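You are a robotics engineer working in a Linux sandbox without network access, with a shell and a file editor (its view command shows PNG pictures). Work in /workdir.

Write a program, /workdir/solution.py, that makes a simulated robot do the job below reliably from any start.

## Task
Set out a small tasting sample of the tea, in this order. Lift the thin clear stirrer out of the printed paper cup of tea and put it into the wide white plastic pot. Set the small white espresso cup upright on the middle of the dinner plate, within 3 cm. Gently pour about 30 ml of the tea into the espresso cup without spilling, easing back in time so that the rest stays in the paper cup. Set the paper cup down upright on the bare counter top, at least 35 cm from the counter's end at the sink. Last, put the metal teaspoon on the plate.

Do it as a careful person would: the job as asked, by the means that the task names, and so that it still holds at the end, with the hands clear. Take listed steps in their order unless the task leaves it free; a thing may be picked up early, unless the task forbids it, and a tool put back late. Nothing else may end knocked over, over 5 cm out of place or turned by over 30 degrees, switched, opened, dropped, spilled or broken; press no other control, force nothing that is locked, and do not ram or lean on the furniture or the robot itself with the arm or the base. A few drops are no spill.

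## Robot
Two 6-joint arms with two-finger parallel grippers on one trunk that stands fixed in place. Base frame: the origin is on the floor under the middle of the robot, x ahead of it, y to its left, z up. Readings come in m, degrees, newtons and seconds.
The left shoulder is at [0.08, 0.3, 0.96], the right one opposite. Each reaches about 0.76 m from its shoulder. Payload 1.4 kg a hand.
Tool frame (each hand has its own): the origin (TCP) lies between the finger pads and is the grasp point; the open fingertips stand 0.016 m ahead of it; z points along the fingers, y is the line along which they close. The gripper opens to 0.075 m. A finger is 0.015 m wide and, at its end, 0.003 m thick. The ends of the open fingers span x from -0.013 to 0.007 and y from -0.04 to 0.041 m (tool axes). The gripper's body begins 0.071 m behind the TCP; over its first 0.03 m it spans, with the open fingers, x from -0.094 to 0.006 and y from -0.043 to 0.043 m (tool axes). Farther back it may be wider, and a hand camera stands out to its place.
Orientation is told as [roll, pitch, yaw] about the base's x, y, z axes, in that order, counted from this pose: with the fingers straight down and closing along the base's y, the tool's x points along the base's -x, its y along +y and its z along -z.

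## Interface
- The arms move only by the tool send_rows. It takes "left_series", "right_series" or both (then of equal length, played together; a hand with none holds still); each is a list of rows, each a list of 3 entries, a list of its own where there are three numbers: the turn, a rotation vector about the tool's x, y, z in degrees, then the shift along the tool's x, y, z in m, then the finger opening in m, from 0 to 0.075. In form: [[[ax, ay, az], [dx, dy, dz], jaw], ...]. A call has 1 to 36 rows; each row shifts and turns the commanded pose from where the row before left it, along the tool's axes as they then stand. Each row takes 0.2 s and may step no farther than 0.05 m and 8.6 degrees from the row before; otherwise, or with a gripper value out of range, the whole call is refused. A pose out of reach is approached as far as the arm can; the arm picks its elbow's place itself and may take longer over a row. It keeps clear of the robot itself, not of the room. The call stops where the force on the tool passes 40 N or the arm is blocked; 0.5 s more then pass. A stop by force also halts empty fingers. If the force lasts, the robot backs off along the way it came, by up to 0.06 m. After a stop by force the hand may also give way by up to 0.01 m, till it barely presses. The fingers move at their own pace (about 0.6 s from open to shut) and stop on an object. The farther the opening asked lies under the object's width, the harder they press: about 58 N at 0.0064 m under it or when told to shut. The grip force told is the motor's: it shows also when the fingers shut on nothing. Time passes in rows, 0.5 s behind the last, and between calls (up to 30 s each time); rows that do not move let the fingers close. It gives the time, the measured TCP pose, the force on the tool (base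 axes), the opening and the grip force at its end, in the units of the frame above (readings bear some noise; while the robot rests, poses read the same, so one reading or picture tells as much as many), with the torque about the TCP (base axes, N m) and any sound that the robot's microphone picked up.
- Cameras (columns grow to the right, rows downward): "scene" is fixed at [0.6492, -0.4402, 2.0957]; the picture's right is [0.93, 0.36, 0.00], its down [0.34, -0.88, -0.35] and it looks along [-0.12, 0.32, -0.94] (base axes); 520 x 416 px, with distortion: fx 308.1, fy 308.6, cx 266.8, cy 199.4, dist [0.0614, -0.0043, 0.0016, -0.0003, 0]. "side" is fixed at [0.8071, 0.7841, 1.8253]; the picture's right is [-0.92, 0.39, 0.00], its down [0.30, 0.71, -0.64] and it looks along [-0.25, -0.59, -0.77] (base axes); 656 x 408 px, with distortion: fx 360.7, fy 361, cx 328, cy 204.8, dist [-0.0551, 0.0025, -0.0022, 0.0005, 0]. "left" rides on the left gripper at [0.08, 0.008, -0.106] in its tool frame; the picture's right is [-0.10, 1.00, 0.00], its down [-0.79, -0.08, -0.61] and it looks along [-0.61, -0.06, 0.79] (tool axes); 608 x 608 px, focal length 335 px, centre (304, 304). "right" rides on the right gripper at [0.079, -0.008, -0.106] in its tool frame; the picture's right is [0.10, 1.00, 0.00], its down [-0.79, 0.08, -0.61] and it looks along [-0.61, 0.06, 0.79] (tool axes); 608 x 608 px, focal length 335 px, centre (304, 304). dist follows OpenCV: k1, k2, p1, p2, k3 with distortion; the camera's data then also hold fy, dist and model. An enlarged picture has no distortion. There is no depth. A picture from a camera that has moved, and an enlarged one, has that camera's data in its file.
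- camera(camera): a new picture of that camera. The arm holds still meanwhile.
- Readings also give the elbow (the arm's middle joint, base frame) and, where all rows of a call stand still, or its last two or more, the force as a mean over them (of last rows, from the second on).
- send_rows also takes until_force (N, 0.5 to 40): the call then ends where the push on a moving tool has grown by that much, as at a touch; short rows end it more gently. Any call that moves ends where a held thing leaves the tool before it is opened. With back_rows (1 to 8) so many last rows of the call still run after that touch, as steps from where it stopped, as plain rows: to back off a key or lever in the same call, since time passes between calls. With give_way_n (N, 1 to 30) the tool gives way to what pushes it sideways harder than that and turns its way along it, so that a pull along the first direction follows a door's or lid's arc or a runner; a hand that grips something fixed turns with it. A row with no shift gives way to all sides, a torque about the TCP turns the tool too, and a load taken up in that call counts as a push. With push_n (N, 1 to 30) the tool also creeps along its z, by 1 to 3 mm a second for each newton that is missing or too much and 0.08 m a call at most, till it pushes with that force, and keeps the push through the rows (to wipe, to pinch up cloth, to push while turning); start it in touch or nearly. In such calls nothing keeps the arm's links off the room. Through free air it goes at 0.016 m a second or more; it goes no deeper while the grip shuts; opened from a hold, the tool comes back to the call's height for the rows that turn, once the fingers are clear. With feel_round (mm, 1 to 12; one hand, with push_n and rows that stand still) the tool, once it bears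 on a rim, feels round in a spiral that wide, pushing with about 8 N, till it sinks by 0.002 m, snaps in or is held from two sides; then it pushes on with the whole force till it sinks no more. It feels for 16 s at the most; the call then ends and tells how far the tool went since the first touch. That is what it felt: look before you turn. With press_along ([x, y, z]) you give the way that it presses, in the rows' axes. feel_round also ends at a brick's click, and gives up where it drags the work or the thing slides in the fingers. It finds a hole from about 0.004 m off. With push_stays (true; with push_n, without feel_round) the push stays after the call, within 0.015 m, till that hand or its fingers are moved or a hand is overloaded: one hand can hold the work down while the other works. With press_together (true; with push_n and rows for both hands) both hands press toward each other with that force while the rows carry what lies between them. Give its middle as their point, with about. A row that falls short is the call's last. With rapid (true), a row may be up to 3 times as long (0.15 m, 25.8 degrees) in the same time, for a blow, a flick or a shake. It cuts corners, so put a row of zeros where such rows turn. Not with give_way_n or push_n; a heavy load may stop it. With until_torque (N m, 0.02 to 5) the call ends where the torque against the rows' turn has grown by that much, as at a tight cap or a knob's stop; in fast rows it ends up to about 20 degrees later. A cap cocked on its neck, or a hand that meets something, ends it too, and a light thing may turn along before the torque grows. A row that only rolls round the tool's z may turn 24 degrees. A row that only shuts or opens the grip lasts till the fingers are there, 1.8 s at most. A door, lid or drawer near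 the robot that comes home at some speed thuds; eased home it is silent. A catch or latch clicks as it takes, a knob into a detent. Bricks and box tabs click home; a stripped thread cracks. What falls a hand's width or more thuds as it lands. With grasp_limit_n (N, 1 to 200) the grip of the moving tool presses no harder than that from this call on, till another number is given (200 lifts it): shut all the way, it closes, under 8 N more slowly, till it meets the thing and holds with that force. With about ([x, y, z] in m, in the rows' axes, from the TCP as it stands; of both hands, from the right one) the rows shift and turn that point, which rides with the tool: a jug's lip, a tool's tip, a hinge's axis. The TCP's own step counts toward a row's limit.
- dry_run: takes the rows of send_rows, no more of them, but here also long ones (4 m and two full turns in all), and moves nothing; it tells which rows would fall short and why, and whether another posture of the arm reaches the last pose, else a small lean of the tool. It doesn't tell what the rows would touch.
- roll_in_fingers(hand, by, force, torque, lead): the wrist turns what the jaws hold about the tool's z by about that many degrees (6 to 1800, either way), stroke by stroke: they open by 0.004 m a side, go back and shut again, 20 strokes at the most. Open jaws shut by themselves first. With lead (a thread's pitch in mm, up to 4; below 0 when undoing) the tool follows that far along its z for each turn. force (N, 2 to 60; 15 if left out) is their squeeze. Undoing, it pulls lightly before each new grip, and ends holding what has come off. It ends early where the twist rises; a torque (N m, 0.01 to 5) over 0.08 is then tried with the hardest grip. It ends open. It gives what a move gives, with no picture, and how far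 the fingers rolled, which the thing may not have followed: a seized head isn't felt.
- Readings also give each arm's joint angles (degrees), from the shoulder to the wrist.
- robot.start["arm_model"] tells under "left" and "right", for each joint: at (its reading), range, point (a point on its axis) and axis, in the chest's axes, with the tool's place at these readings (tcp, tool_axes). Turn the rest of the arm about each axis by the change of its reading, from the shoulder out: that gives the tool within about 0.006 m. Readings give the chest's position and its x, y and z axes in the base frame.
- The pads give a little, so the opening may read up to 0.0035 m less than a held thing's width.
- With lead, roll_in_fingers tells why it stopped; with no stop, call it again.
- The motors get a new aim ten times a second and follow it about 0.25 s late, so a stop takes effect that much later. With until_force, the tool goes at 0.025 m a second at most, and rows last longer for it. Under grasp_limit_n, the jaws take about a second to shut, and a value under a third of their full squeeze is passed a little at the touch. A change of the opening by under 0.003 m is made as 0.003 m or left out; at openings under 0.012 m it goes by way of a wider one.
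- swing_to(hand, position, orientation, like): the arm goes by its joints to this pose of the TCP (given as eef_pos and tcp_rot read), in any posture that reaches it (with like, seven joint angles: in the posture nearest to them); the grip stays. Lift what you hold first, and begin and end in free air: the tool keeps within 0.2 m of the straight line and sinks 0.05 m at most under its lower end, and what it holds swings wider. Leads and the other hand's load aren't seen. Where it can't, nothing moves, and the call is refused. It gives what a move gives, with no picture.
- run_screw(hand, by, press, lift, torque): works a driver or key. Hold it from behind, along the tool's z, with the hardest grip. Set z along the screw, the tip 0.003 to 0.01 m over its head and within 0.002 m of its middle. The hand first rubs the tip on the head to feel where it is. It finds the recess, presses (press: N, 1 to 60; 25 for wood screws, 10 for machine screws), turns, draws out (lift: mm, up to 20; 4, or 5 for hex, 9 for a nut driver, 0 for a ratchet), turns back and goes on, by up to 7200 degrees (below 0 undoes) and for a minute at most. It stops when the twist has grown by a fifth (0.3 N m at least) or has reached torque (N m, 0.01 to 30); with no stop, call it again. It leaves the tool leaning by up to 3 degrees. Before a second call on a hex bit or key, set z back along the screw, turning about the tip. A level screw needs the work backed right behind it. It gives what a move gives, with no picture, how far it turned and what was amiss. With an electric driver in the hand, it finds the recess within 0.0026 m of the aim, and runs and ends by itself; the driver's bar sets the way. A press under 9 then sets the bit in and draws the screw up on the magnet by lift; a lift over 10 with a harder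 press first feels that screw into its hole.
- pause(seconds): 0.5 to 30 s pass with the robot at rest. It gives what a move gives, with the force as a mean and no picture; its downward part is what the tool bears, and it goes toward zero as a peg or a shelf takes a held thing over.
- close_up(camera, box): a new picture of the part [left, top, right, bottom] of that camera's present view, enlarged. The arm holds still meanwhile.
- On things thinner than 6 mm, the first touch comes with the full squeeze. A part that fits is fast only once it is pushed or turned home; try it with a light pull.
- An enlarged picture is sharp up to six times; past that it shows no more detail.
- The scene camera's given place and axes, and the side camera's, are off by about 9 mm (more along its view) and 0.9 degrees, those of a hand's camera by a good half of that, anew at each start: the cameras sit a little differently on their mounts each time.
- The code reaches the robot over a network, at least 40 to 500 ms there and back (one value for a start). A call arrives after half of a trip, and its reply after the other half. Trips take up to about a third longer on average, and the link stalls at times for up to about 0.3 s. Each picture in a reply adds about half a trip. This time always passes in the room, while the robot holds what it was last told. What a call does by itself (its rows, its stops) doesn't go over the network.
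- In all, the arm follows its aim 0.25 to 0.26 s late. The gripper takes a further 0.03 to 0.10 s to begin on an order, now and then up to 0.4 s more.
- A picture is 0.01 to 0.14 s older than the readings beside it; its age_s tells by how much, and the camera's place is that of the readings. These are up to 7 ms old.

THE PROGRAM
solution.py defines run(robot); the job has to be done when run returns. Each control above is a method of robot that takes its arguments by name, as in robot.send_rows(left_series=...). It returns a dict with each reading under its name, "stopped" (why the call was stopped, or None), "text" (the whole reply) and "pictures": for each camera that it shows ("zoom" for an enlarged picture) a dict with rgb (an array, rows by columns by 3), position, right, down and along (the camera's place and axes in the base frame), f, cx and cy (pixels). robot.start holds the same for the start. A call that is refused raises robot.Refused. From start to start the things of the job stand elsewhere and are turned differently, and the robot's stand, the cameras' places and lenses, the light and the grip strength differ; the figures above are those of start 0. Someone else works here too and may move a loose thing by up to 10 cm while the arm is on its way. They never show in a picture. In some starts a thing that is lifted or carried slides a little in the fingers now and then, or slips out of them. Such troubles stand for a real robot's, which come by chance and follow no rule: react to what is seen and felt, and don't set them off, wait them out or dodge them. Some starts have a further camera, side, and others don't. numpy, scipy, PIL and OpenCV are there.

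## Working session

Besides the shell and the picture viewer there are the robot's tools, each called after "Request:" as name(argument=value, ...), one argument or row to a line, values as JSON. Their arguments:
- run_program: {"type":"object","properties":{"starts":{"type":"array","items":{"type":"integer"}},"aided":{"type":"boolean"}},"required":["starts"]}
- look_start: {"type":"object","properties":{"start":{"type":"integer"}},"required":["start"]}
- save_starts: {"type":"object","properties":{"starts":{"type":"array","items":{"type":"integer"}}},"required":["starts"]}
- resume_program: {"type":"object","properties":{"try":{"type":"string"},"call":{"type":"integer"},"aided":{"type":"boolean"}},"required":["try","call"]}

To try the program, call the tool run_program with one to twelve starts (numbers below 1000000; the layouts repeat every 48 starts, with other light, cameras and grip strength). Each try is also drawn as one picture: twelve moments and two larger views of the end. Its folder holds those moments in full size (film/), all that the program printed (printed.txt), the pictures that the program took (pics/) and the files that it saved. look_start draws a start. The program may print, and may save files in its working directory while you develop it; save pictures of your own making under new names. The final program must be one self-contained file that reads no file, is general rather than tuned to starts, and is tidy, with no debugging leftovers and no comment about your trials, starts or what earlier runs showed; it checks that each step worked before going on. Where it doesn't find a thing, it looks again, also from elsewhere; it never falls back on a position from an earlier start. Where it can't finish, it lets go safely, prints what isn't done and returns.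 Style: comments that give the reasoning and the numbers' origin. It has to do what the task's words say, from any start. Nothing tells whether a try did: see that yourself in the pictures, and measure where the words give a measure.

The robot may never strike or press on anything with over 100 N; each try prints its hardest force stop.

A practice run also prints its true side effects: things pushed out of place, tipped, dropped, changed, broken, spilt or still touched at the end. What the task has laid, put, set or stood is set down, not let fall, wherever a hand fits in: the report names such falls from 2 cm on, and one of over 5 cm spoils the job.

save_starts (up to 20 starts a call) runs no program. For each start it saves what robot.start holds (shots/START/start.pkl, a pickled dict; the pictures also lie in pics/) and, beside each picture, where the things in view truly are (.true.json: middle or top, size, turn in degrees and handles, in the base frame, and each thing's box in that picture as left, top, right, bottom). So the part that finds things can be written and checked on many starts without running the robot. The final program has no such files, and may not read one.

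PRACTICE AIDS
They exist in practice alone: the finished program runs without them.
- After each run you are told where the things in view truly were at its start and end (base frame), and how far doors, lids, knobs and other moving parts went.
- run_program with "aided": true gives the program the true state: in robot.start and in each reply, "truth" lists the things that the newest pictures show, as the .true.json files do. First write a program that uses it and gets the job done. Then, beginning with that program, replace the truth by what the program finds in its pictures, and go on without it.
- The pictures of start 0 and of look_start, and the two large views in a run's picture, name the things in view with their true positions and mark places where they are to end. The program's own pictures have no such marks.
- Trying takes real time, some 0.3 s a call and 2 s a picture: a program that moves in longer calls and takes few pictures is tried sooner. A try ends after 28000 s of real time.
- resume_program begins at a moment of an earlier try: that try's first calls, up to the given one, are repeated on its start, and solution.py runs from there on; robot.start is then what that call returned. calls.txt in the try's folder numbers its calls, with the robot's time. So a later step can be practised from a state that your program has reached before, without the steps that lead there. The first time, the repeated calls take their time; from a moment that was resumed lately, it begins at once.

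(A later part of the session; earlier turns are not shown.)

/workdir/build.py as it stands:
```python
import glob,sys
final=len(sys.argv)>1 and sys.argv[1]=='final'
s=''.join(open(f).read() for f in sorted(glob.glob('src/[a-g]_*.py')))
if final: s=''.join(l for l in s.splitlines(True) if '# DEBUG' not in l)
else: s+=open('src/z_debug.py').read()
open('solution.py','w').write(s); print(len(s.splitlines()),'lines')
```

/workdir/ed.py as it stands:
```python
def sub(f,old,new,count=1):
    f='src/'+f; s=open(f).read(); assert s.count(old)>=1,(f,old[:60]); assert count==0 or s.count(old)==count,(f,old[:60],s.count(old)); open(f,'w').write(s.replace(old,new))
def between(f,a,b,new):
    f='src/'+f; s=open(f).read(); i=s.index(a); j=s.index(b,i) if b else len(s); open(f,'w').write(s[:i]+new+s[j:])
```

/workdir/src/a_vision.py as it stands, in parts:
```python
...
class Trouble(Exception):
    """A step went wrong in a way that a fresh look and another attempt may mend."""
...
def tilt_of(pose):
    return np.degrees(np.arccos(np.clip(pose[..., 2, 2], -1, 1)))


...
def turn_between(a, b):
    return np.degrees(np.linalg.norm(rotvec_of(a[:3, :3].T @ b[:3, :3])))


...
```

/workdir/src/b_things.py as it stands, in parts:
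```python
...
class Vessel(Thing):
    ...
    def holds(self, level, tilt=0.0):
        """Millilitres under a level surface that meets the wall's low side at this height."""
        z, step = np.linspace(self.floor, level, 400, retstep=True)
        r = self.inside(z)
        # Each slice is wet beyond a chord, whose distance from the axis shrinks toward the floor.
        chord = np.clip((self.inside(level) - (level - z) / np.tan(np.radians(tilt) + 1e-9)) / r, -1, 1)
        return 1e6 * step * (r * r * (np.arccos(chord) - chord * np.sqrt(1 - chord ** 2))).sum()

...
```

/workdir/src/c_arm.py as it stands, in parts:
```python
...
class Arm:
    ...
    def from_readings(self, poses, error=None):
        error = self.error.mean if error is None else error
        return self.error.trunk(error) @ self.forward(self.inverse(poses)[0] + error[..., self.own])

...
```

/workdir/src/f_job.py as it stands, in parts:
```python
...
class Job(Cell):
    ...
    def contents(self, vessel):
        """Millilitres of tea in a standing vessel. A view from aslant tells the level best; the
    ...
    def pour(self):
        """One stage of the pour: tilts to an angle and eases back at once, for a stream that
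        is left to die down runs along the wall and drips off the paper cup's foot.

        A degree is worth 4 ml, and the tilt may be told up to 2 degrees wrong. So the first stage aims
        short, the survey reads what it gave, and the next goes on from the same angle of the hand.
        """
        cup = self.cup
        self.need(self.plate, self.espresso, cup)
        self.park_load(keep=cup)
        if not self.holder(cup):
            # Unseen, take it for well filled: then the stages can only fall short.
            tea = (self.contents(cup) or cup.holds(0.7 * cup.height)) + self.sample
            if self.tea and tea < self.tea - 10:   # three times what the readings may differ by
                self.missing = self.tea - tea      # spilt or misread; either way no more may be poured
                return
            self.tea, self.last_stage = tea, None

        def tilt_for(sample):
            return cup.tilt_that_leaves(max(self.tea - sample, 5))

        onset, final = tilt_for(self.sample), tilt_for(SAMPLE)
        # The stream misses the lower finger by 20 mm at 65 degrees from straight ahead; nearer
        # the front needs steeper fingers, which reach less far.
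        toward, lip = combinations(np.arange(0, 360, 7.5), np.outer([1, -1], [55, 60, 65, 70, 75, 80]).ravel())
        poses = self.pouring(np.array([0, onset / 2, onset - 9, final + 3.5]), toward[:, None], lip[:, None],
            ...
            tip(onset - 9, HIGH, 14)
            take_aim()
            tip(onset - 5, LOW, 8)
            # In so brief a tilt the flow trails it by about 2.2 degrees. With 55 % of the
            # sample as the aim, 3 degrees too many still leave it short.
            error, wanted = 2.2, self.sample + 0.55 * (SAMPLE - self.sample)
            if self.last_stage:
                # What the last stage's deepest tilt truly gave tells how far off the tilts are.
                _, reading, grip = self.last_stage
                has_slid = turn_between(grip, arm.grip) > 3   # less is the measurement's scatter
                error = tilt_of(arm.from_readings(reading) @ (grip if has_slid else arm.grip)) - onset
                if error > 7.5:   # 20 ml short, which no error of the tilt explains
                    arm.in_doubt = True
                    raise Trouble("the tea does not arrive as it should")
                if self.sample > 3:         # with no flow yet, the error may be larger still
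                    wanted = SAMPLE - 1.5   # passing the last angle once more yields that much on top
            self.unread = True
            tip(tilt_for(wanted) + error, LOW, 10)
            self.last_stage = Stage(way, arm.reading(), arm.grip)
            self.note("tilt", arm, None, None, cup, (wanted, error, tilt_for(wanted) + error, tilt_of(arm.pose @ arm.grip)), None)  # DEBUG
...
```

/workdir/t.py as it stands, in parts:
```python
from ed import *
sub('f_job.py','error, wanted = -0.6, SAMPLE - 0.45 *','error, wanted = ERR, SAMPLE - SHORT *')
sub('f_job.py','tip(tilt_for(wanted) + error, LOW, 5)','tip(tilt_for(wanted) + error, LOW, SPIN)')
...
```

```bash
cd /workdir; python - <<'E'
from ed import *
sub('f_job.py','''                _, reading, grip = self.last_stage
                has_slid = turn_between(grip, arm.grip) > 3   # less is the measurement's scatter
                error = tilt_of(arm.from_readings(reading) @ (grip if has_slid else arm.grip)) - onset
''','''                error = tilt_of(arm.from_readings(self.last_stage.reading) @ self.last_stage.grip) - onset
''')
sub('f_job.py','''            # Unseen, take it for well filled: then the stages can only fall short.
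            tea = (self.contents(cup) or cup.holds(0.7 * cup.height)) + self.sample
            if self.tea and tea < self.tea - 10:   # three times what the readings may differ by
                self.missing = self.tea - tea      # spilt or misread; either way no more may be poured
                return
            self.tea, self.last_stage = tea, None
''','''            left = self.contents(cup)
            if not left:
                raise Trouble("no tea shows in the paper cup")
            if self.tea and self.tea - left - self.sample > 10:   # three times what the readings may differ by
                self.missing = self.tea - left - self.sample      # spilt or misread; either way no more is poured
                return
            self.tea, self.last_stage = left + self.sample, None
''')
sub('f_job.py','''the survey reads what it gave, and the next goes on from the same angle of the hand.''','''the survey reads what it gave, and the next goes on from the angle that gave it.''')
E
grep -n "def pour" -A95 src/f_job.py | grep -v DEBUG | sed -n 17,110p; cat runs/050_start352/printed.txt; ls runs/050_start352/pics | grep -v json | tr '\n' ' ' | cut -c600-1800
```

```text
343-
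344:    def pour(self):
345-        """One stage of the pour: tilts to an angle and eases back at once, for a stream that
346-        is left to die down runs along the wall and drips off the paper cup's foot.
347-
348-        A degree is worth 4 ml, and the tilt may be told up to 2 degrees wrong. So the first stage aims
349-        short, the survey reads what it gave, and the next goes on from the angle that gave it.
350-        """
351-        cup = self.cup
352-        self.need(self.plate, self.espresso, cup)
353-        self.park_load(keep=cup)
354-        if not self.holder(cup):
355-            left = self.contents(cup)
356-            if not left:
357-                raise Trouble("no tea shows in the paper cup")
358-            if self.tea and self.tea - left - self.sample > 10:   # three times what the readings may differ by
359-                self.missing = self.tea - left - self.sample      # spilt or misread; either way no more is poured
360-                return
361-            self.tea, self.last_stage = left + self.sample, None
362-
363-        def tilt_for(sample):
364-            return cup.tilt_that_leaves(max(self.tea - sample, 5))
365-
366-        onset, final = tilt_for(self.sample), tilt_for(SAMPLE)
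367-        # The stream misses the lower finger by 20 mm at 65 degrees from straight ahead; nearer
368-        # the front needs steeper fingers, which reach less far.
369-        toward, lip = combinations(np.arange(0, 360, 7.5), np.outer([1, -1], [55, 60, 65, 70, 75, 80]).ravel())
370-        poses = self.pouring(np.array([0, onset / 2, onset - 9, final + 3.5]), toward[:, None], lip[:, None],
371-                             np.array([HIGH, HIGH, HIGH, LOW]))
372-
373-        def weigh(arm, grips):
374-            tools = poses[:, None] @ np.linalg.inv(grips)[:, None]
375-            return self.strain(arm, tools, cup.shut, cup, grips[:, None], cup) + ((np.abs(lip[:, None]) - 55) / 28) ** 2
376-
377-        if not self.holder(cup):
378-            _, *plan = self.best_grasp(cup, weigh, RISE)
380-            self.take(cup, *plan, RISE)
381-        arm = self.holder(cup)
382-        cost = weigh(arm, arm.grip[None])[:, 0]
383-        if not np.isfinite(cost).any():
384-            self.park_load()
385-            raise Trouble("the paper cup cannot be tilted as it is held")
386-        if self.last_stage and not np.isfinite(cost[self.last_stage.way]):
387-            self.last_stage = None
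388-        way = self.last_stage.way if self.last_stage else cost.argmin()
389-
390-        def tools(tilts, clearance):
391-            return self.pouring(tilts, toward[way], lip[way], clearance) @ np.linalg.inv(arm.grip)
392-
393-        def tip(to, clearance, spin):
394-            tilts = np.linspace(tilt_of(arm.pose @ arm.grip), to, 6)[1:]
395-            arm.go(np.concatenate([arm.pose[None], tools(tilts, clearance)]), 0.08, spin, keep_lag=clearance == LOW)
396-
397-        def take_aim():
398-            self.aim(arm, self.plate, self.espresso)
399-            if arm.in_doubt:
400-                raise Trouble("the paper cup does not show clearly in the fingers")
401-
403-        self.travel(arm, tools(0, HIGH))
404-        take_aim()
405-        try:
406-            tip(onset - 9, HIGH, 14)
407-            take_aim()
408-            tip(onset - 5, LOW, 8)
409-            # In so brief a tilt the flow trails it by about 2.2 degrees. With 55 % of the
410-            # sample as the aim, 3 degrees too many still leave it short.
411-            error, wanted = 2.2, self.sample + 0.55 * (SAMPLE - self.sample)
412-            if self.last_stage:
413-                # What the last stage's deepest tilt truly gave tells how far off the tilts are.
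414-                error = tilt_of(arm.from_readings(self.last_stage.reading) @ self.last_stage.grip) - onset
415-                if error > 7.5:   # 20 ml short, which no error of the tilt explains
416-                    arm.in_doubt = True
417-                    raise Trouble("the tea does not arrive as it should")
418-                if self.sample > 3:         # with no flow yet, the error may be larger still
419-                    wanted = SAMPLE - 1.5   # passing the last angle once more yields that much on top
420-            self.unread = True
421-            tip(tilt_for(wanted) + error, LOW, 10)
422-            self.last_stage = Stage(way, arm.reading(), arm.grip)
424-        finally:
425-            if arm.holding():
426-                tip(min(tilt_of(arm.pose @ arm.grip), onset - 10), HIGH - 0.005, 20)
427-                tip(0, HIGH, 18)
428-
429-    def cup_poses(self, arm):
430-        """On bare counter with its whole rim 40 cm from the end, out of the way of the spoon's trip."""
431-        spots, crowded = self.bare_spots(0.045)
432-        far = spots[:, 1] - self.cup.radius > self.end + 0.39
433-        spots, costs = spots[far], crowded[far] + np.linalg.norm(spots[far] - arm.pose[:3, 3], axis=1)
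434-        lane = self.plate.place - np.arange(0.1, 0.35, 0.05)[:, None] * heading(arm.azimuth_of(self.plate.place))
435-        lane = np.vstack([lane] + [self.spoon.place] * self.spoon.seen)
436-        costs += 8 * np.maximum(0.16 - np.linalg.norm(spots[:, None] - lane, axis=-1).min(1), 0)
437-        k, aside = combinations(np.arange(len(spots)), [-25, 0, 25])
438-        k = k.astype(int)
439-        return rigid(about(2, arm.azimuth_of(spots[k]) + aside), spots[k]), costs[k]
While trying to put the teaspoon on the plate: the teaspoon is no longer where it was.
All done; the sample reads 28 ml.
m.png 093_zoom.png 094_scene.png 096_right.png 097_zoom.png 101_right.png 103_right.png 107_right.png 112_right.png 115_right.png 117_right.png 125_zoom.png 126_zoom.png 129_left.png 130_zoom.png 134_right.png 136_right.png 144_zoom.png 145_zoom.png 147_left.png 148_zoom.png 152_right.png 162_zoom.png 163_zoom.png 164_zoom.png 165_zoom.png 166_zoom.png 167_scene.png 169_right.png 171_right.png 176_zoom.png 177_zoom.png 178_zoom.png 179_zoom.png 180_zoom.png 181_zoom.png 182_zoom.png 183_zoom.png 184_zoom.png 185_zoom.png 186_zoom.png 187_zoom.png 188_scene.png 190_right.png 192_right.png 201_right.png 203_right.png 214_zoom.png 215_zoom.png 216_zoom.png 217_zoom.png 218_zoom.png 219_scene.png 
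```

```bash
cd /workdir && python build.py && python dry.py 0 4 29 2>&1 | tail -30; wc -l src/*.py
```

```text
2127 lines
     plan stirrer right 0.51 az -38.0 pitch 35.0
     plan espresso cup right 0.36 az -31.0 pitch 37.0
     28 lookout [  0.45   0.5   -0.43   1.05  50.97 -65.04]
     plan paper cup right 0.89 az -22.0 pitch 30.0
     36 pour [ 70.    57.63  65.76  90.    65.     0.81  21.73 662.21   0.01]
     44 lookout [  1.14   0.5   -0.14   1.21  48.33 -98.16]
     46 pour [ 70.    62.15  65.76  90.    65.     0.8   22.25 662.21   0.01]
     53 lookout [  1.14   0.5   -0.14   1.21  48.33 -98.16]
     plan teaspoon right 0.65 az -30.0 pitch 45.0
4 ok | sim 252 s, 88 calls, cpu 9 s
     plan stirrer right 1.22 az -8.0 pitch 20.0
     plan espresso cup left 1.16 az -60.0 pitch 28.0
     31 lookout [ 0.46  0.65 -0.1   1.05 50.47 67.55]
     plan paper cup left 2.59 az -38.0 pitch 25.0
     39 pour [ 70.    57.63  65.76  75.    80.     1.69  13.68 717.6   10.  ]
     47 lookout [ 1.13  0.6   0.01  1.21 48.42 98.16]
     49 pour [ 70.    62.15  65.76  75.    80.     1.67  14.19 717.6   10.  ]
     56 lookout [ 1.13  0.6   0.01  1.21 48.42 98.16]
     plan teaspoon right inf az 59.0 pitch 60.0
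     plan teaspoon left 1.39 az -15.0 pitch 40.0
29 ok | sim 207 s, 75 calls, cpu 9 s
     plan stirrer right 0.38 az -38.0 pitch 35.0
     plan espresso cup right 0.2 az 6.0 pitch 37.0
     29 lookout [  0.44   0.51  -0.39   1.05  52.64 -65.04]
     plan paper cup right 1.0 az -15.0 pitch 30.0
     37 pour [ 70.    57.63  65.76  97.5   65.     0.9   17.81 666.1    0.  ]
     45 lookout [  0.92   0.57  -0.12   1.09  50.91 -97.58]
     47 pour [ 70.    62.15  65.76  97.5   65.     0.89  18.21 666.1    0.  ]
     54 lookout [  0.92   0.57  -0.12   1.09  50.91 -97.58]
     plan teaspoon right 0.98 az 21.0 pitch 45.0
   309 src/a_vision.py
   306 src/b_things.py
   423 src/c_arm.py
   215 src/d_survey.py
   321 src/e_plan.py
   479 src/f_job.py
    42 src/p2.py
    96 src/p3.py
    48 src/p4.py
    32 src/p5.py
    36 src/p6.py
    25 src/p7.py
    60 src/probe_base.py
     1 src/truthtab.py
    13 src/y_drop.py
    10 src/y_hide.py
     9 src/y_stop.py
    74 src/z_debug.py
  2499 total
```

```bash
cd /workdir && cat src/f_job.py
```

```text
# ---------------------------------------------------------------------------- the job
SAMPLE = 30.0     # millilitres
HIGH, LOW = 0.02, 0.011   # of the paper cup's wall over the espresso cup's rim: on the way, and while it pours
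PAST = 0.005      # of its lip beyond the espresso cup's axis, which leaves 22 mm to the far rim
RISE = 0.04       # things travel this high: over the plate's 24 mm border, and no higher

Stage = namedtuple("Stage", "way reading grip")   # of the pour, at its deepest tilt


class Job(Cell):
    """The steps. Each has a test on the map; the first step whose test fails is the next to be
    done, and the map is renewed after every attempt. So a slip or a moved thing just leads to
    another attempt from the state that is then seen."""

    def __init__(self, robot):
        super().__init__(robot)
        self.tea = None          # millilitres in all,
        self.sample = 0.0        # and of them in the espresso cup
        self.unread = False      # whether tea may have flowed since that was read
        self.missing = 0.0       # millilitres that have left the one cup and do not show in the other
        self.last_stage = None   # of the pour, while the paper cup stays in the same hand
        self.steps = [
            ("put the stirrer into the pot", lambda: self.stirrer.vessel is self.pot, self.move_stirrer),
            ("set the espresso cup on the plate", self.espresso_is_set, self.move_espresso),
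            ("pour the sample", lambda: self.sample > SAMPLE - 4 or self.missing, self.pour),
            ("set the paper cup down", self.cup_is_away, self.move_cup),
            ("put the teaspoon on the plate", lambda: self.on_plate(self.spoon, 0.09), self.move_spoon)]

    def on_plate(self, thing, within):
        return (thing.seen and self.plate.seen and not self.holder(thing)
                and np.linalg.norm((thing.place - self.plate.place)[:2]) < within)

    def off_centre(self, poses):
        """How far the espresso cup is from the plate's middle: by its axis, or by its middle with the handle."""
        middles = carry(poses, np.array([[0, 0, 0], [0.01, 0, 0]]))
        return np.linalg.norm((middles - self.plate.place)[..., :2], axis=-1).max(-1)

    def espresso_is_set(self):
        return self.on_plate(self.espresso, 0.03) and self.off_centre(self.espresso.pose) < 0.028

    def cup_is_away(self):
        return (self.cup.seen and not self.holder(self.cup) and not self.on_plate(self.cup, 0.14)
                and self.cup.place[1] - self.cup.radius > self.end + 0.35)

    def undone(self):
        return [(name, action) for name, done, action in self.steps if not done()]

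    def work(self):
        self.insist("survey the counter", self.first_survey)
        attempts = Counter()
        while self.undone():
            name, action = self.undone()[0]
            attempts[name] += 1
            if attempts[name] > 8:   # a step may need three, and troubles come on top
                raise Trouble(f"eight attempts to {name} have failed")
            self.attempt(name, action)
            self.insist("look over the counter", self.survey)

    def attempt(self, name, action):
        """Whether the action went through; if not, it says why and makes the hands safe."""
        self.stage = name  # DEBUG
        try:
            action()
            return True
        except Exception as trouble:   # a refused call or a failed fit is no worse than other trouble
            print(f"While trying to {name}: {trouble}.")
            if not isinstance(trouble, Trouble): print("BUG", traceback.format_exc()[-300:])  # DEBUG
        with suppress(Exception):
            self.recover()
        return False

    def insist(self, name, action):
        if not any(self.attempt(name, action) for _ in range(3)):
            raise Trouble(f"three attempts to {name} have failed")

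    # -- keeping the map

    def stand_clear(self):
        for arm in self.arms:
            if arm.load is None:
                self.rest(arm)

    def first_survey(self):
        self.stand_clear()
        self.locate([self.plate])
        self.need(self.plate)
        self.front, self.end = counter_edges(self.overhead.chart(), self.plate)
        self.survey()
        for thing in self.landmarks():   # plans at full stretch need to know the arm
            self.calibrate(self.nearest_arm(thing))

    def survey(self):
        """Clears the scene camera's view and looks at everything; with a load in hand, only at where it is to go."""
        if any(arm.in_doubt for arm in self.arms):
            self.park_load()
        loaded = next((arm for arm in self.arms if arm.load is not None), None)
        self.stand_clear()
        if loaded is not None:
            goals = [self.pot] if loaded.load is self.stirrer else [self.plate, self.espresso]
            goals = [goal for goal in goals if goal is not loaded.load]
            self.step_aside(loaded, goals[0])
            self.locate(goals, thorough=False)
            if not all(goal.seen for goal in goals):
                self.park_load()
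                return self.survey()
        else:
            self.locate([self.plate, self.pot, self.cup, self.espresso, self.spoon])
            chart = self.overhead.chart()
            room = bare_room(chart, self.front, self.end)
            self.bare = np.dstack([chart.ground[..., :2], room])[::8, ::8].reshape(-1, 3)
            self.find_stirrer()
        if self.unread and self.espresso.seen:
            self.sample, self.unread = self.contents(self.espresso), False
        self.note("map", None, None, None, None, None, None)  # DEBUG

    def contents(self, vessel):
        """Millilitres of tea in a standing vessel. A view from aslant tells the level best; the
        scene camera's from above also shows a little tea on the floor."""
        for seen in filter(None, (self.look_into(vessel), vessel)):
            level = tea_level(seen.view, seen)
            self.note("level", None, seen.view, level and placed(circle(seen.inside(level), level, 60), rigid(place=seen.place)), seen, (level or 0, level and vessel.holds(level) or 0, seen is vessel), None)  # DEBUG
            if level and seen is not vessel: self.note("overhead level", None, None, None, None, vessel.holds(tea_level(vessel.view, vessel) or 0.003), None)  # DEBUG
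            if level:
                return vessel.holds(level)
        return 0.0

    def find_stirrer(self):
        """In the paper cup or the pot, else on the counter, else in those two as a hand sees them from aslant."""
        vessels = [vessel for vessel in (self.cup, self.pot) if vessel.seen]
        self.stirrer = (self.stirrer_in({vessel: vessel for vessel in vessels}) or self.stirrer_on_counter()
                        or self.stirrer_in({vessel: self.look_into(vessel) for vessel in vessels}) or Stirrer())

    def stirrer_in(self, looks):
        """Over 15 mm of it have to show, twice what a seam or a glint can mimic.
        Once it has been seen in the pot, it stays there."""
        best, found = 15.0, None
        for vessel, seen in looks.items():
            pose, match = leaning_stirrer(seen.view, seen) if seen else (None, 0)
            if seen: self.note("stirrer", None, seen.view, (carry(pose, Stirrer.hull), None), vessel, match, pose)  # DEBUG
            if match > best or seen and self.stirrer.vessel is vessel is self.pot:
                best, found = match, Stirrer(shifted(pose, vessel.place - seen.place), vessel)
        return found

    def stirrer_on_counter(self):
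        """Of its 115 mm the vessels may hide half, while a row of crumbs can mimic a third.
        The counter's edges gleam like it and are left out."""
        chart = self.overhead.fine_chart((self.front, self.end), (self.front + 0.5, self.end + 0.55))
        chart = chart.without(*[carry(t.pose, t.hull) for t in self.standing() if t is not self.stirrer])
        pose, match = lying_stirrer(chart, self.front + 0.01, self.end + 0.01)
        self.note("stirrer", None, chart, (carry(pose, FallenStirrer.hull), None), self.stirrer, match, pose)  # DEBUG
        return FallenStirrer(pose) if match > 45 else None

    @staticmethod
    def need(*things):
        for thing in things:
            if not thing.seen:
                raise Trouble(f"the {thing.name} is nowhere to be seen")

    def aim(self, arm, *things):
        """Looks through the hand: at the grip, at the thing that the hand is to meet, and at what stands next to it."""
        for last_look in (False, True):
            view = arm.picture()
            if isinstance(arm.load, Vessel):
                arm.check_grip(view)
            fits, shares = arm.sight(view, things[0]) if things else (True, {})
            moved = [t for t in things if t in shares and (shares[t] < 0.2 or t is things[0] and not fits)]
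            if not moved:
                return
            if last_look:
                raise Trouble(f"the {moved[0].name} is no longer where it was")
            self.misreading.widen()
            self.call("pause", seconds=0.6)   # a stretched arm may still have been swaying

    # -- taking and setting down

    def take(self, thing, arm, grasp, grip, rise):
        """Looks from above, from close by and from the grasp itself, for the thing may be moved meanwhile."""
        if arm is None:
            raise Trouble(f"neither arm can reach the {thing.name} and take it on")
        landmark = thing.vessel or thing
        self.calibrate(arm)
        arm.jaw, ready = thing.opening, backed(grasp, *thing.approach)
        self.travel(arm, self.vantage(arm, ready, 0.04, 0.03 if thing.vessel else 0.06))
        self.aim(arm, landmark)
        arm.slide(ready)
        arm.exit = thing.approach
        if isinstance(thing, Flat):   # from so close, reflections may drown most edges; the first look then has to do
            if arm.sight(arm.picture(), thing).shares.get(thing, 1) < 0.12:
                raise Trouble(f"the {thing.name} is no longer where it was")
            arm.settle(ready, 0.004, 2)
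            arm.touch_down(grasp)
        else:
            self.aim(arm, landmark)
            arm.settle(ready, 0.005, 1)
            arm.slide(grasp, 0.06)
            self.aim(arm, landmark)
            arm.settle(grasp, 0.0025, 2)
        arm.set_jaw(thing.shut, grasp_limit_n=thing.squeeze)
        # The thing stays as it stood, but for being centred between the pads.
        arm.load, arm.grip = thing, np.linalg.inv(arm.pose) @ grasp @ grip
        arm.grip[1, 3] = grip[1, 3]
        if not arm.holding():
            raise Trouble(f"the fingers have missed the {thing.name}")
        arm.slide(shifted(arm.pose, rise * UP), 0.06)
        arm.exit = None
        if isinstance(thing, Vessel):
            taken = arm.grip
            self.aim(arm)
            if shift_between(np.linalg.inv(taken), np.linalg.inv(arm.grip)) > 0.012:   # nearly a pad's width
                self.put(arm, (grasp @ grip)[None], np.zeros(1), rise)
                raise Trouble(f"the {thing.name} has slid too far in the fingers and is set back")

    def put(self, arm, poses, costs, rise, *landmarks):
        """Sets the load down at the best of the poses, feeling for the surface, and lets go."""
        thing = arm.load

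        def best_tool():
            grips, awry = thing.landings(arm.grip)
            cost = self.placing(thing, poses, costs, rise)(arm, grips) + awry
            if not np.isfinite(cost).any():
                raise Trouble(f"the {thing.name} cannot be set down as it is held")
            pose, grip = np.unravel_index(cost.argmin(), cost.shape)
            return poses[pose] @ np.linalg.inv(grips[grip])

        if landmarks:
            self.travel(arm, self.vantage(arm, best_tool(), 0.12 if thing is self.stirrer else 0.07, rise + 0.01))
            self.aim(arm, *landmarks)
        self.travel(arm, backed(best_tool(), thing.glide, rise))
        if thing is not self.stirrer:   # from over the pot, the camera looks past it
            self.aim(arm, *landmarks)
        tool = best_tool()
        arm.settle(backed(tool, thing.glide, rise), 0.005, 2)
        if thing is self.stirrer:   # too light to be felt
            arm.slide(tool, 0.06)
            arm.settle(tool, 0.003, 2)
        else:
            arm.touch_down(tool)
        held = arm.pose @ arm.grip
        thing.pose = held if thing is self.stirrer else rigid(about(2, bearing(held[:3, 0])), held[:3, 3])
        arm.exit = thing.approach
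        self.release(arm)

    def release(self, arm):
        if arm.load is not None:
            opening, arm.load, arm.grip, arm.in_doubt = arm.load.parting, None, None, False
            arm.set_jaw(opening)
        if arm.exit:
            way, arm.exit = arm.exit, None
            arm.slide(backed(arm.pose, *way), 0.06)

    def recover(self):
        """After trouble, a hand that still feels its load rights and lifts it; an empty one opens and backs out."""
        for arm in self.arms:
            if arm.load is None or not arm.holding():
                self.release(arm)
            else:
                arm.exit, held = None, arm.pose @ arm.grip
                if isinstance(arm.load, Vessel):
                    held = rigid(Rotation.align_vectors(UP, held[:3, 2])[0].as_matrix() @ held[:3, :3], held[:3, 3])
                arm.slide(shifted(held, 0.03 * UP) @ np.linalg.inv(arm.grip), 0.05)

    def park_load(self, keep=None):
        """Sets down on bare counter whatever a hand holds, other than `keep`."""
        for arm in [arm for arm in self.arms if arm.load not in (None, keep)]:
            if arm.load is self.stirrer:
                self.put(arm, *self.stirrer_poses(), self.pot.height + 0.012)
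            elif arm.load is self.cup:
                self.put(arm, *self.cup_poses(arm), RISE)
            else:
                spots, crowded = self.bare_spots(0.06)
                k, angle = combinations(np.arange(0, len(spots), 3), np.arange(0, 360, 20))
                self.put(arm, rigid(about(2, angle), spots[k.astype(int)]), crowded[k.astype(int)], RISE)

    def move(self, thing, poses, costs, *landmarks):
        """Takes a thing from the counter to one of the poses. Where no one grasp suits both ends,
        it is set down halfway, to be taken anew in the next attempt."""
        self.need(thing, *landmarks)
        self.park_load(keep=thing)
        weigh, arm = self.placing(thing, poses, costs, RISE), self.holder(thing)
        if arm is None:
            cost, *plan = self.best_grasp(thing, weigh, RISE)
            if cost > 2.5:
                halfway = self.stopovers(thing, weigh, RISE)
                if len(halfway[0]):
                    detour, *first_leg = self.best_grasp(thing, self.placing(thing, *halfway, RISE), RISE)
                    if detour < cost + 0.5:
                        plan, (poses, costs), landmarks = first_leg, halfway, ()
            self.note("plan", plan[0], None, None, thing, cost, plan[1])  # DEBUG
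            self.take(thing, *plan, RISE)
        elif not np.isfinite(weigh(arm, thing.landings(arm.grip)[0])).any():
            self.park_load()
            return
        self.put(self.holder(thing), poses, costs, RISE, *landmarks)

    # -- the five steps

    def stirrer_poses(self):
        """Its foot 4 mm over the pot's floor and off to one side, slanting, so that it has little way to the rim."""
        lean, slant, spin = combinations(np.arange(0, 360, 15), [25, 35, 45], np.arange(-120, 121, 15))
        foot = self.pot.place + (self.pot.floor + 0.004) * UP - 0.018 * heading(lean)
        poses = rigid(about(2, lean) @ about(1, slant) @ about(2, spin), foot) @ self.stirrer.from_feet[:, None]
        return np.concatenate(poses), np.tile((45 - slant) / 80, len(poses))

    def move_stirrer(self):
        self.need(self.pot, self.stirrer)
        self.park_load(keep=self.stirrer)
        poses, over_pot = self.stirrer_poses(), self.pot.height + 0.012
        if not self.holder(self.stirrer):
            rise = self.cup.height + 0.012 if self.stirrer.vessel else RISE
            _, *plan = self.best_grasp(self.stirrer, self.placing(self.stirrer, *poses, over_pot), rise)
            self.note("plan", plan[0], None, None, self.stirrer, _, plan[1])  # DEBUG
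            self.take(self.stirrer, *plan, rise)
        self.put(self.holder(self.stirrer), *poses, over_pot, self.pot)

    def move_espresso(self):
        """To the plate's middle. Beyond 675 mm from the shoulder the pouring arm has little play
        left, so on such a plate it stands 15 mm short, at need 20."""
        to_arm = (self.nearest_arm(self.plate).root - self.plate.place) * [1, 1, 0]
        angle, short = combinations(np.arange(0, 360, 6), [0, 0.005, 0.01, 0.015, 0.02])
        poses = rigid(about(2, angle), self.plate.place + self.plate.floor * UP + short[:, None] * unit(to_arm))
        off = self.off_centre(poses)
        costs = 40 * np.abs(short - np.clip(np.linalg.norm(to_arm) - 0.675, 0, 0.015)) + 100 * np.maximum(off - 0.02, 0)
        self.move(self.espresso, poses[off < 0.0255], costs[off < 0.0255], self.plate)

    def pouring(self, tilt, toward, lip, clearance):
        """The paper cup's pose when tilted that way, over the point of its rim that lies `lip` degrees from its x.

        A full stream flies 15 mm ahead, but a thin one clings to the wall and leaves it slanting
        backward. So from 45 degrees on the lip is a little past the espresso cup's axis, and just so
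        high that the wall clears the near rim. Upright, the cup waits 54 mm short of that axis at
        travelling height, where the two cups are clear of each other.
        """
        cup, tilt = self.cup, np.asarray(tilt, float)
        taper = np.degrees(np.arctan2(*(cup.profile[1] - cup.profile[0])))
        drop = (self.espresso.radius + PAST) / np.tan(np.radians(np.maximum(tilt, 45) + taper))
        low, waiting = self.espresso.height + clearance + drop, np.clip(1 - tilt / 45, 0, 1)
        height, past = low + waiting * (RISE + cup.height - self.plate.floor - low), PAST - (PAST + 0.054) * waiting
        axes = about(2, toward) @ about(1, tilt) @ about(2, -lip)
        spout = self.espresso.place + height[..., None] * UP + past[..., None] * heading(toward)
        return rigid(axes, spout - (axes @ (cup.radius * heading(lip) + cup.height * UP)[..., None])[..., 0])

    def pour(self):
        """One stage of the pour: tilts to an angle and eases back at once, for a stream that
        is left to die down runs along the wall and drips off the paper cup's foot.

        A degree is worth 4 ml, and the tilt may be told up to 2 degrees wrong. So the first stage aims
        short, the survey reads what it gave, and the next goes on from the angle that gave it.
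        """
        cup = self.cup
        self.need(self.plate, self.espresso, cup)
        self.park_load(keep=cup)
        if not self.holder(cup):
            left = self.contents(cup)
            if not left:
                raise Trouble("no tea shows in the paper cup")
            if self.tea and self.tea - left - self.sample > 10:   # three times what the readings may differ by
                self.missing = self.tea - left - self.sample      # spilt or misread; either way no more is poured
                return
            self.tea, self.last_stage = left + self.sample, None

        def tilt_for(sample):
            return cup.tilt_that_leaves(max(self.tea - sample, 5))

        onset, final = tilt_for(self.sample), tilt_for(SAMPLE)
        # The stream misses the lower finger by 20 mm at 65 degrees from straight ahead; nearer
        # the front needs steeper fingers, which reach less far.
        toward, lip = combinations(np.arange(0, 360, 7.5), np.outer([1, -1], [55, 60, 65, 70, 75, 80]).ravel())
        poses = self.pouring(np.array([0, onset / 2, onset - 9, final + 3.5]), toward[:, None], lip[:, None],
                             np.array([HIGH, HIGH, HIGH, LOW]))

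        def weigh(arm, grips):
            tools = poses[:, None] @ np.linalg.inv(grips)[:, None]
            return self.strain(arm, tools, cup.shut, cup, grips[:, None], cup) + ((np.abs(lip[:, None]) - 55) / 28) ** 2

        if not self.holder(cup):
            _, *plan = self.best_grasp(cup, weigh, RISE)
            self.note("plan", plan[0], None, None, cup, _, plan[1])  # DEBUG
            self.take(cup, *plan, RISE)
        arm = self.holder(cup)
        cost = weigh(arm, arm.grip[None])[:, 0]
        if not np.isfinite(cost).any():
            self.park_load()
            raise Trouble("the paper cup cannot be tilted as it is held")
        if self.last_stage and not np.isfinite(cost[self.last_stage.way]):
            self.last_stage = None
        way = self.last_stage.way if self.last_stage else cost.argmin()

        def tools(tilts, clearance):
            return self.pouring(tilts, toward[way], lip[way], clearance) @ np.linalg.inv(arm.grip)

        def tip(to, clearance, spin):
            tilts = np.linspace(tilt_of(arm.pose @ arm.grip), to, 6)[1:]
            arm.go(np.concatenate([arm.pose[None], tools(tilts, clearance)]), 0.08, spin, keep_lag=clearance == LOW)

        def take_aim():
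            self.aim(arm, self.plate, self.espresso)
            if arm.in_doubt:
                raise Trouble("the paper cup does not show clearly in the fingers")

        self.note("pour", arm, None, None, cup, (self.tea, onset, final, toward[way], lip[way], cost.min(), arm.solve(tools([0, onset / 2, onset - 7, final + 2], LOW))[1].min(), 1000 * np.linalg.norm((self.plate.place - arm.root)[:2]), 1000 * np.linalg.norm((self.espresso.place - self.plate.place)[:2])), None)  # DEBUG
        self.travel(arm, tools(0, HIGH))
        take_aim()
        try:
            tip(onset - 9, HIGH, 14)
            take_aim()
            tip(onset - 5, LOW, 8)
            # In so brief a tilt the flow trails it by about 2.2 degrees. With 55 % of the
            # sample as the aim, 3 degrees too many still leave it short.
            error, wanted = 2.2, self.sample + 0.55 * (SAMPLE - self.sample)
            if self.last_stage:
                # What the last stage's deepest tilt truly gave tells how far off the tilts are.
                error = tilt_of(arm.from_readings(self.last_stage.reading) @ self.last_stage.grip) - onset
                if error > 7.5:   # 20 ml short, which no error of the tilt explains
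                    arm.in_doubt = True
                    raise Trouble("the tea does not arrive as it should")
                if self.sample > 3:         # with no flow yet, the error may be larger still
                    wanted = SAMPLE - 1.5   # passing the last angle once more yields that much on top
            self.unread = True
            tip(tilt_for(wanted) + error, LOW, 10)
            self.last_stage = Stage(way, arm.reading(), arm.grip)
            self.note("tilt", arm, None, None, cup, (wanted, error, tilt_for(wanted) + error, tilt_of(arm.pose @ arm.grip)), None)  # DEBUG
        finally:
            if arm.holding():
                tip(min(tilt_of(arm.pose @ arm.grip), onset - 10), HIGH - 0.005, 20)
                tip(0, HIGH, 18)

    def cup_poses(self, arm):
        """On bare counter with its whole rim 40 cm from the end, out of the way of the spoon's trip."""
        spots, crowded = self.bare_spots(0.045)
        far = spots[:, 1] - self.cup.radius > self.end + 0.39
        spots, costs = spots[far], crowded[far] + np.linalg.norm(spots[far] - arm.pose[:3, 3], axis=1)
        lane = self.plate.place - np.arange(0.1, 0.35, 0.05)[:, None] * heading(arm.azimuth_of(self.plate.place))
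        lane = np.vstack([lane] + [self.spoon.place] * self.spoon.seen)
        costs += 8 * np.maximum(0.16 - np.linalg.norm(spots[:, None] - lane, axis=-1).min(1), 0)
        k, aside = combinations(np.arange(len(spots)), [-25, 0, 25])
        k = k.astype(int)
        return rigid(about(2, arm.azimuth_of(spots[k]) + aside), spots[k]), costs[k]

    def move_cup(self):
        self.need(self.cup)
        self.park_load(keep=self.cup)
        if not self.holder(self.cup):
            def weigh(arm, grips):
                return self.placing(self.cup, *self.cup_poses(arm), RISE)(arm, grips)

            self.take(self.cup, *self.best_grasp(self.cup, weigh, RISE)[1:], RISE)
        self.park_load()

    def move_spoon(self):
        """Beside the espresso cup, wholly inside the plate's edge, with its ends on the slope of the border."""
        angle, beside, along = combinations(np.arange(0, 360, 7.5), [-0.07, -0.062, -0.055, 0.055, 0.062, 0.07],
                                            [-0.028, -0.014, 0, 0.014, 0.028])
        poses = rigid(about(2, angle), self.plate.place) @ rigid(place=np.c_[along, beside, 0 * angle])
        hulls = carry(poses, self.spoon.hull)
        poses = shifted(poses, (self.plate.surface(hulls) - hulls[..., 2]).max(1)[:, None] * UP)
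        out = np.linalg.norm((hulls - self.plate.place)[..., :2], axis=-1).max(1)
        posts = np.array(self.espresso.posts())
        gap = (np.linalg.norm(hulls[:, :, None, :2] - posts[:, :2], axis=-1) - posts[:, 2]).min((1, 2))
        fits = (gap > 0.008) & (out < self.plate.radius - 0.005)
        costs = np.exp(-gap / 0.008) + 15 * (out - 0.09)
        self.move(self.spoon, poses[fits], costs[fits], self.plate, self.espresso)


def run(robot):
    job = Job(robot)
    try:
        job.work()
    except Trouble as trouble:
        print(f"Giving up: {trouble}.")
        for wind_up in (job.recover, job.park_load, job.stand_clear):
            job.attempt("let go safely", wind_up)
    for name, _ in job.undone():
        print(f"Not done: {name}.")
    if job.missing:
        print(f"Not done: pour the sample. It reads {job.sample:.0f} ml, and {job.missing:.0f} ml may have been spilt.")
    elif not job.undone():
        print(f"All done; the sample reads {job.sample:.0f} ml.")
```

```bash
cd /workdir && python build.py final && awk 'length>120{print FILENAME": "FNR": "length}' solution.py; grep -n -i -E "debug|trial|start [0-9]|runs? [0-9]|traceback|open\(|pickle|imwrite|note\(" solution.py; python -c "import solution" && wc -l solution.py; python -m pyflakes solution.py 2>&1 | head
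```

```text
2034 lines
2034 solution.py
python3.13: No module named pyflakes
```

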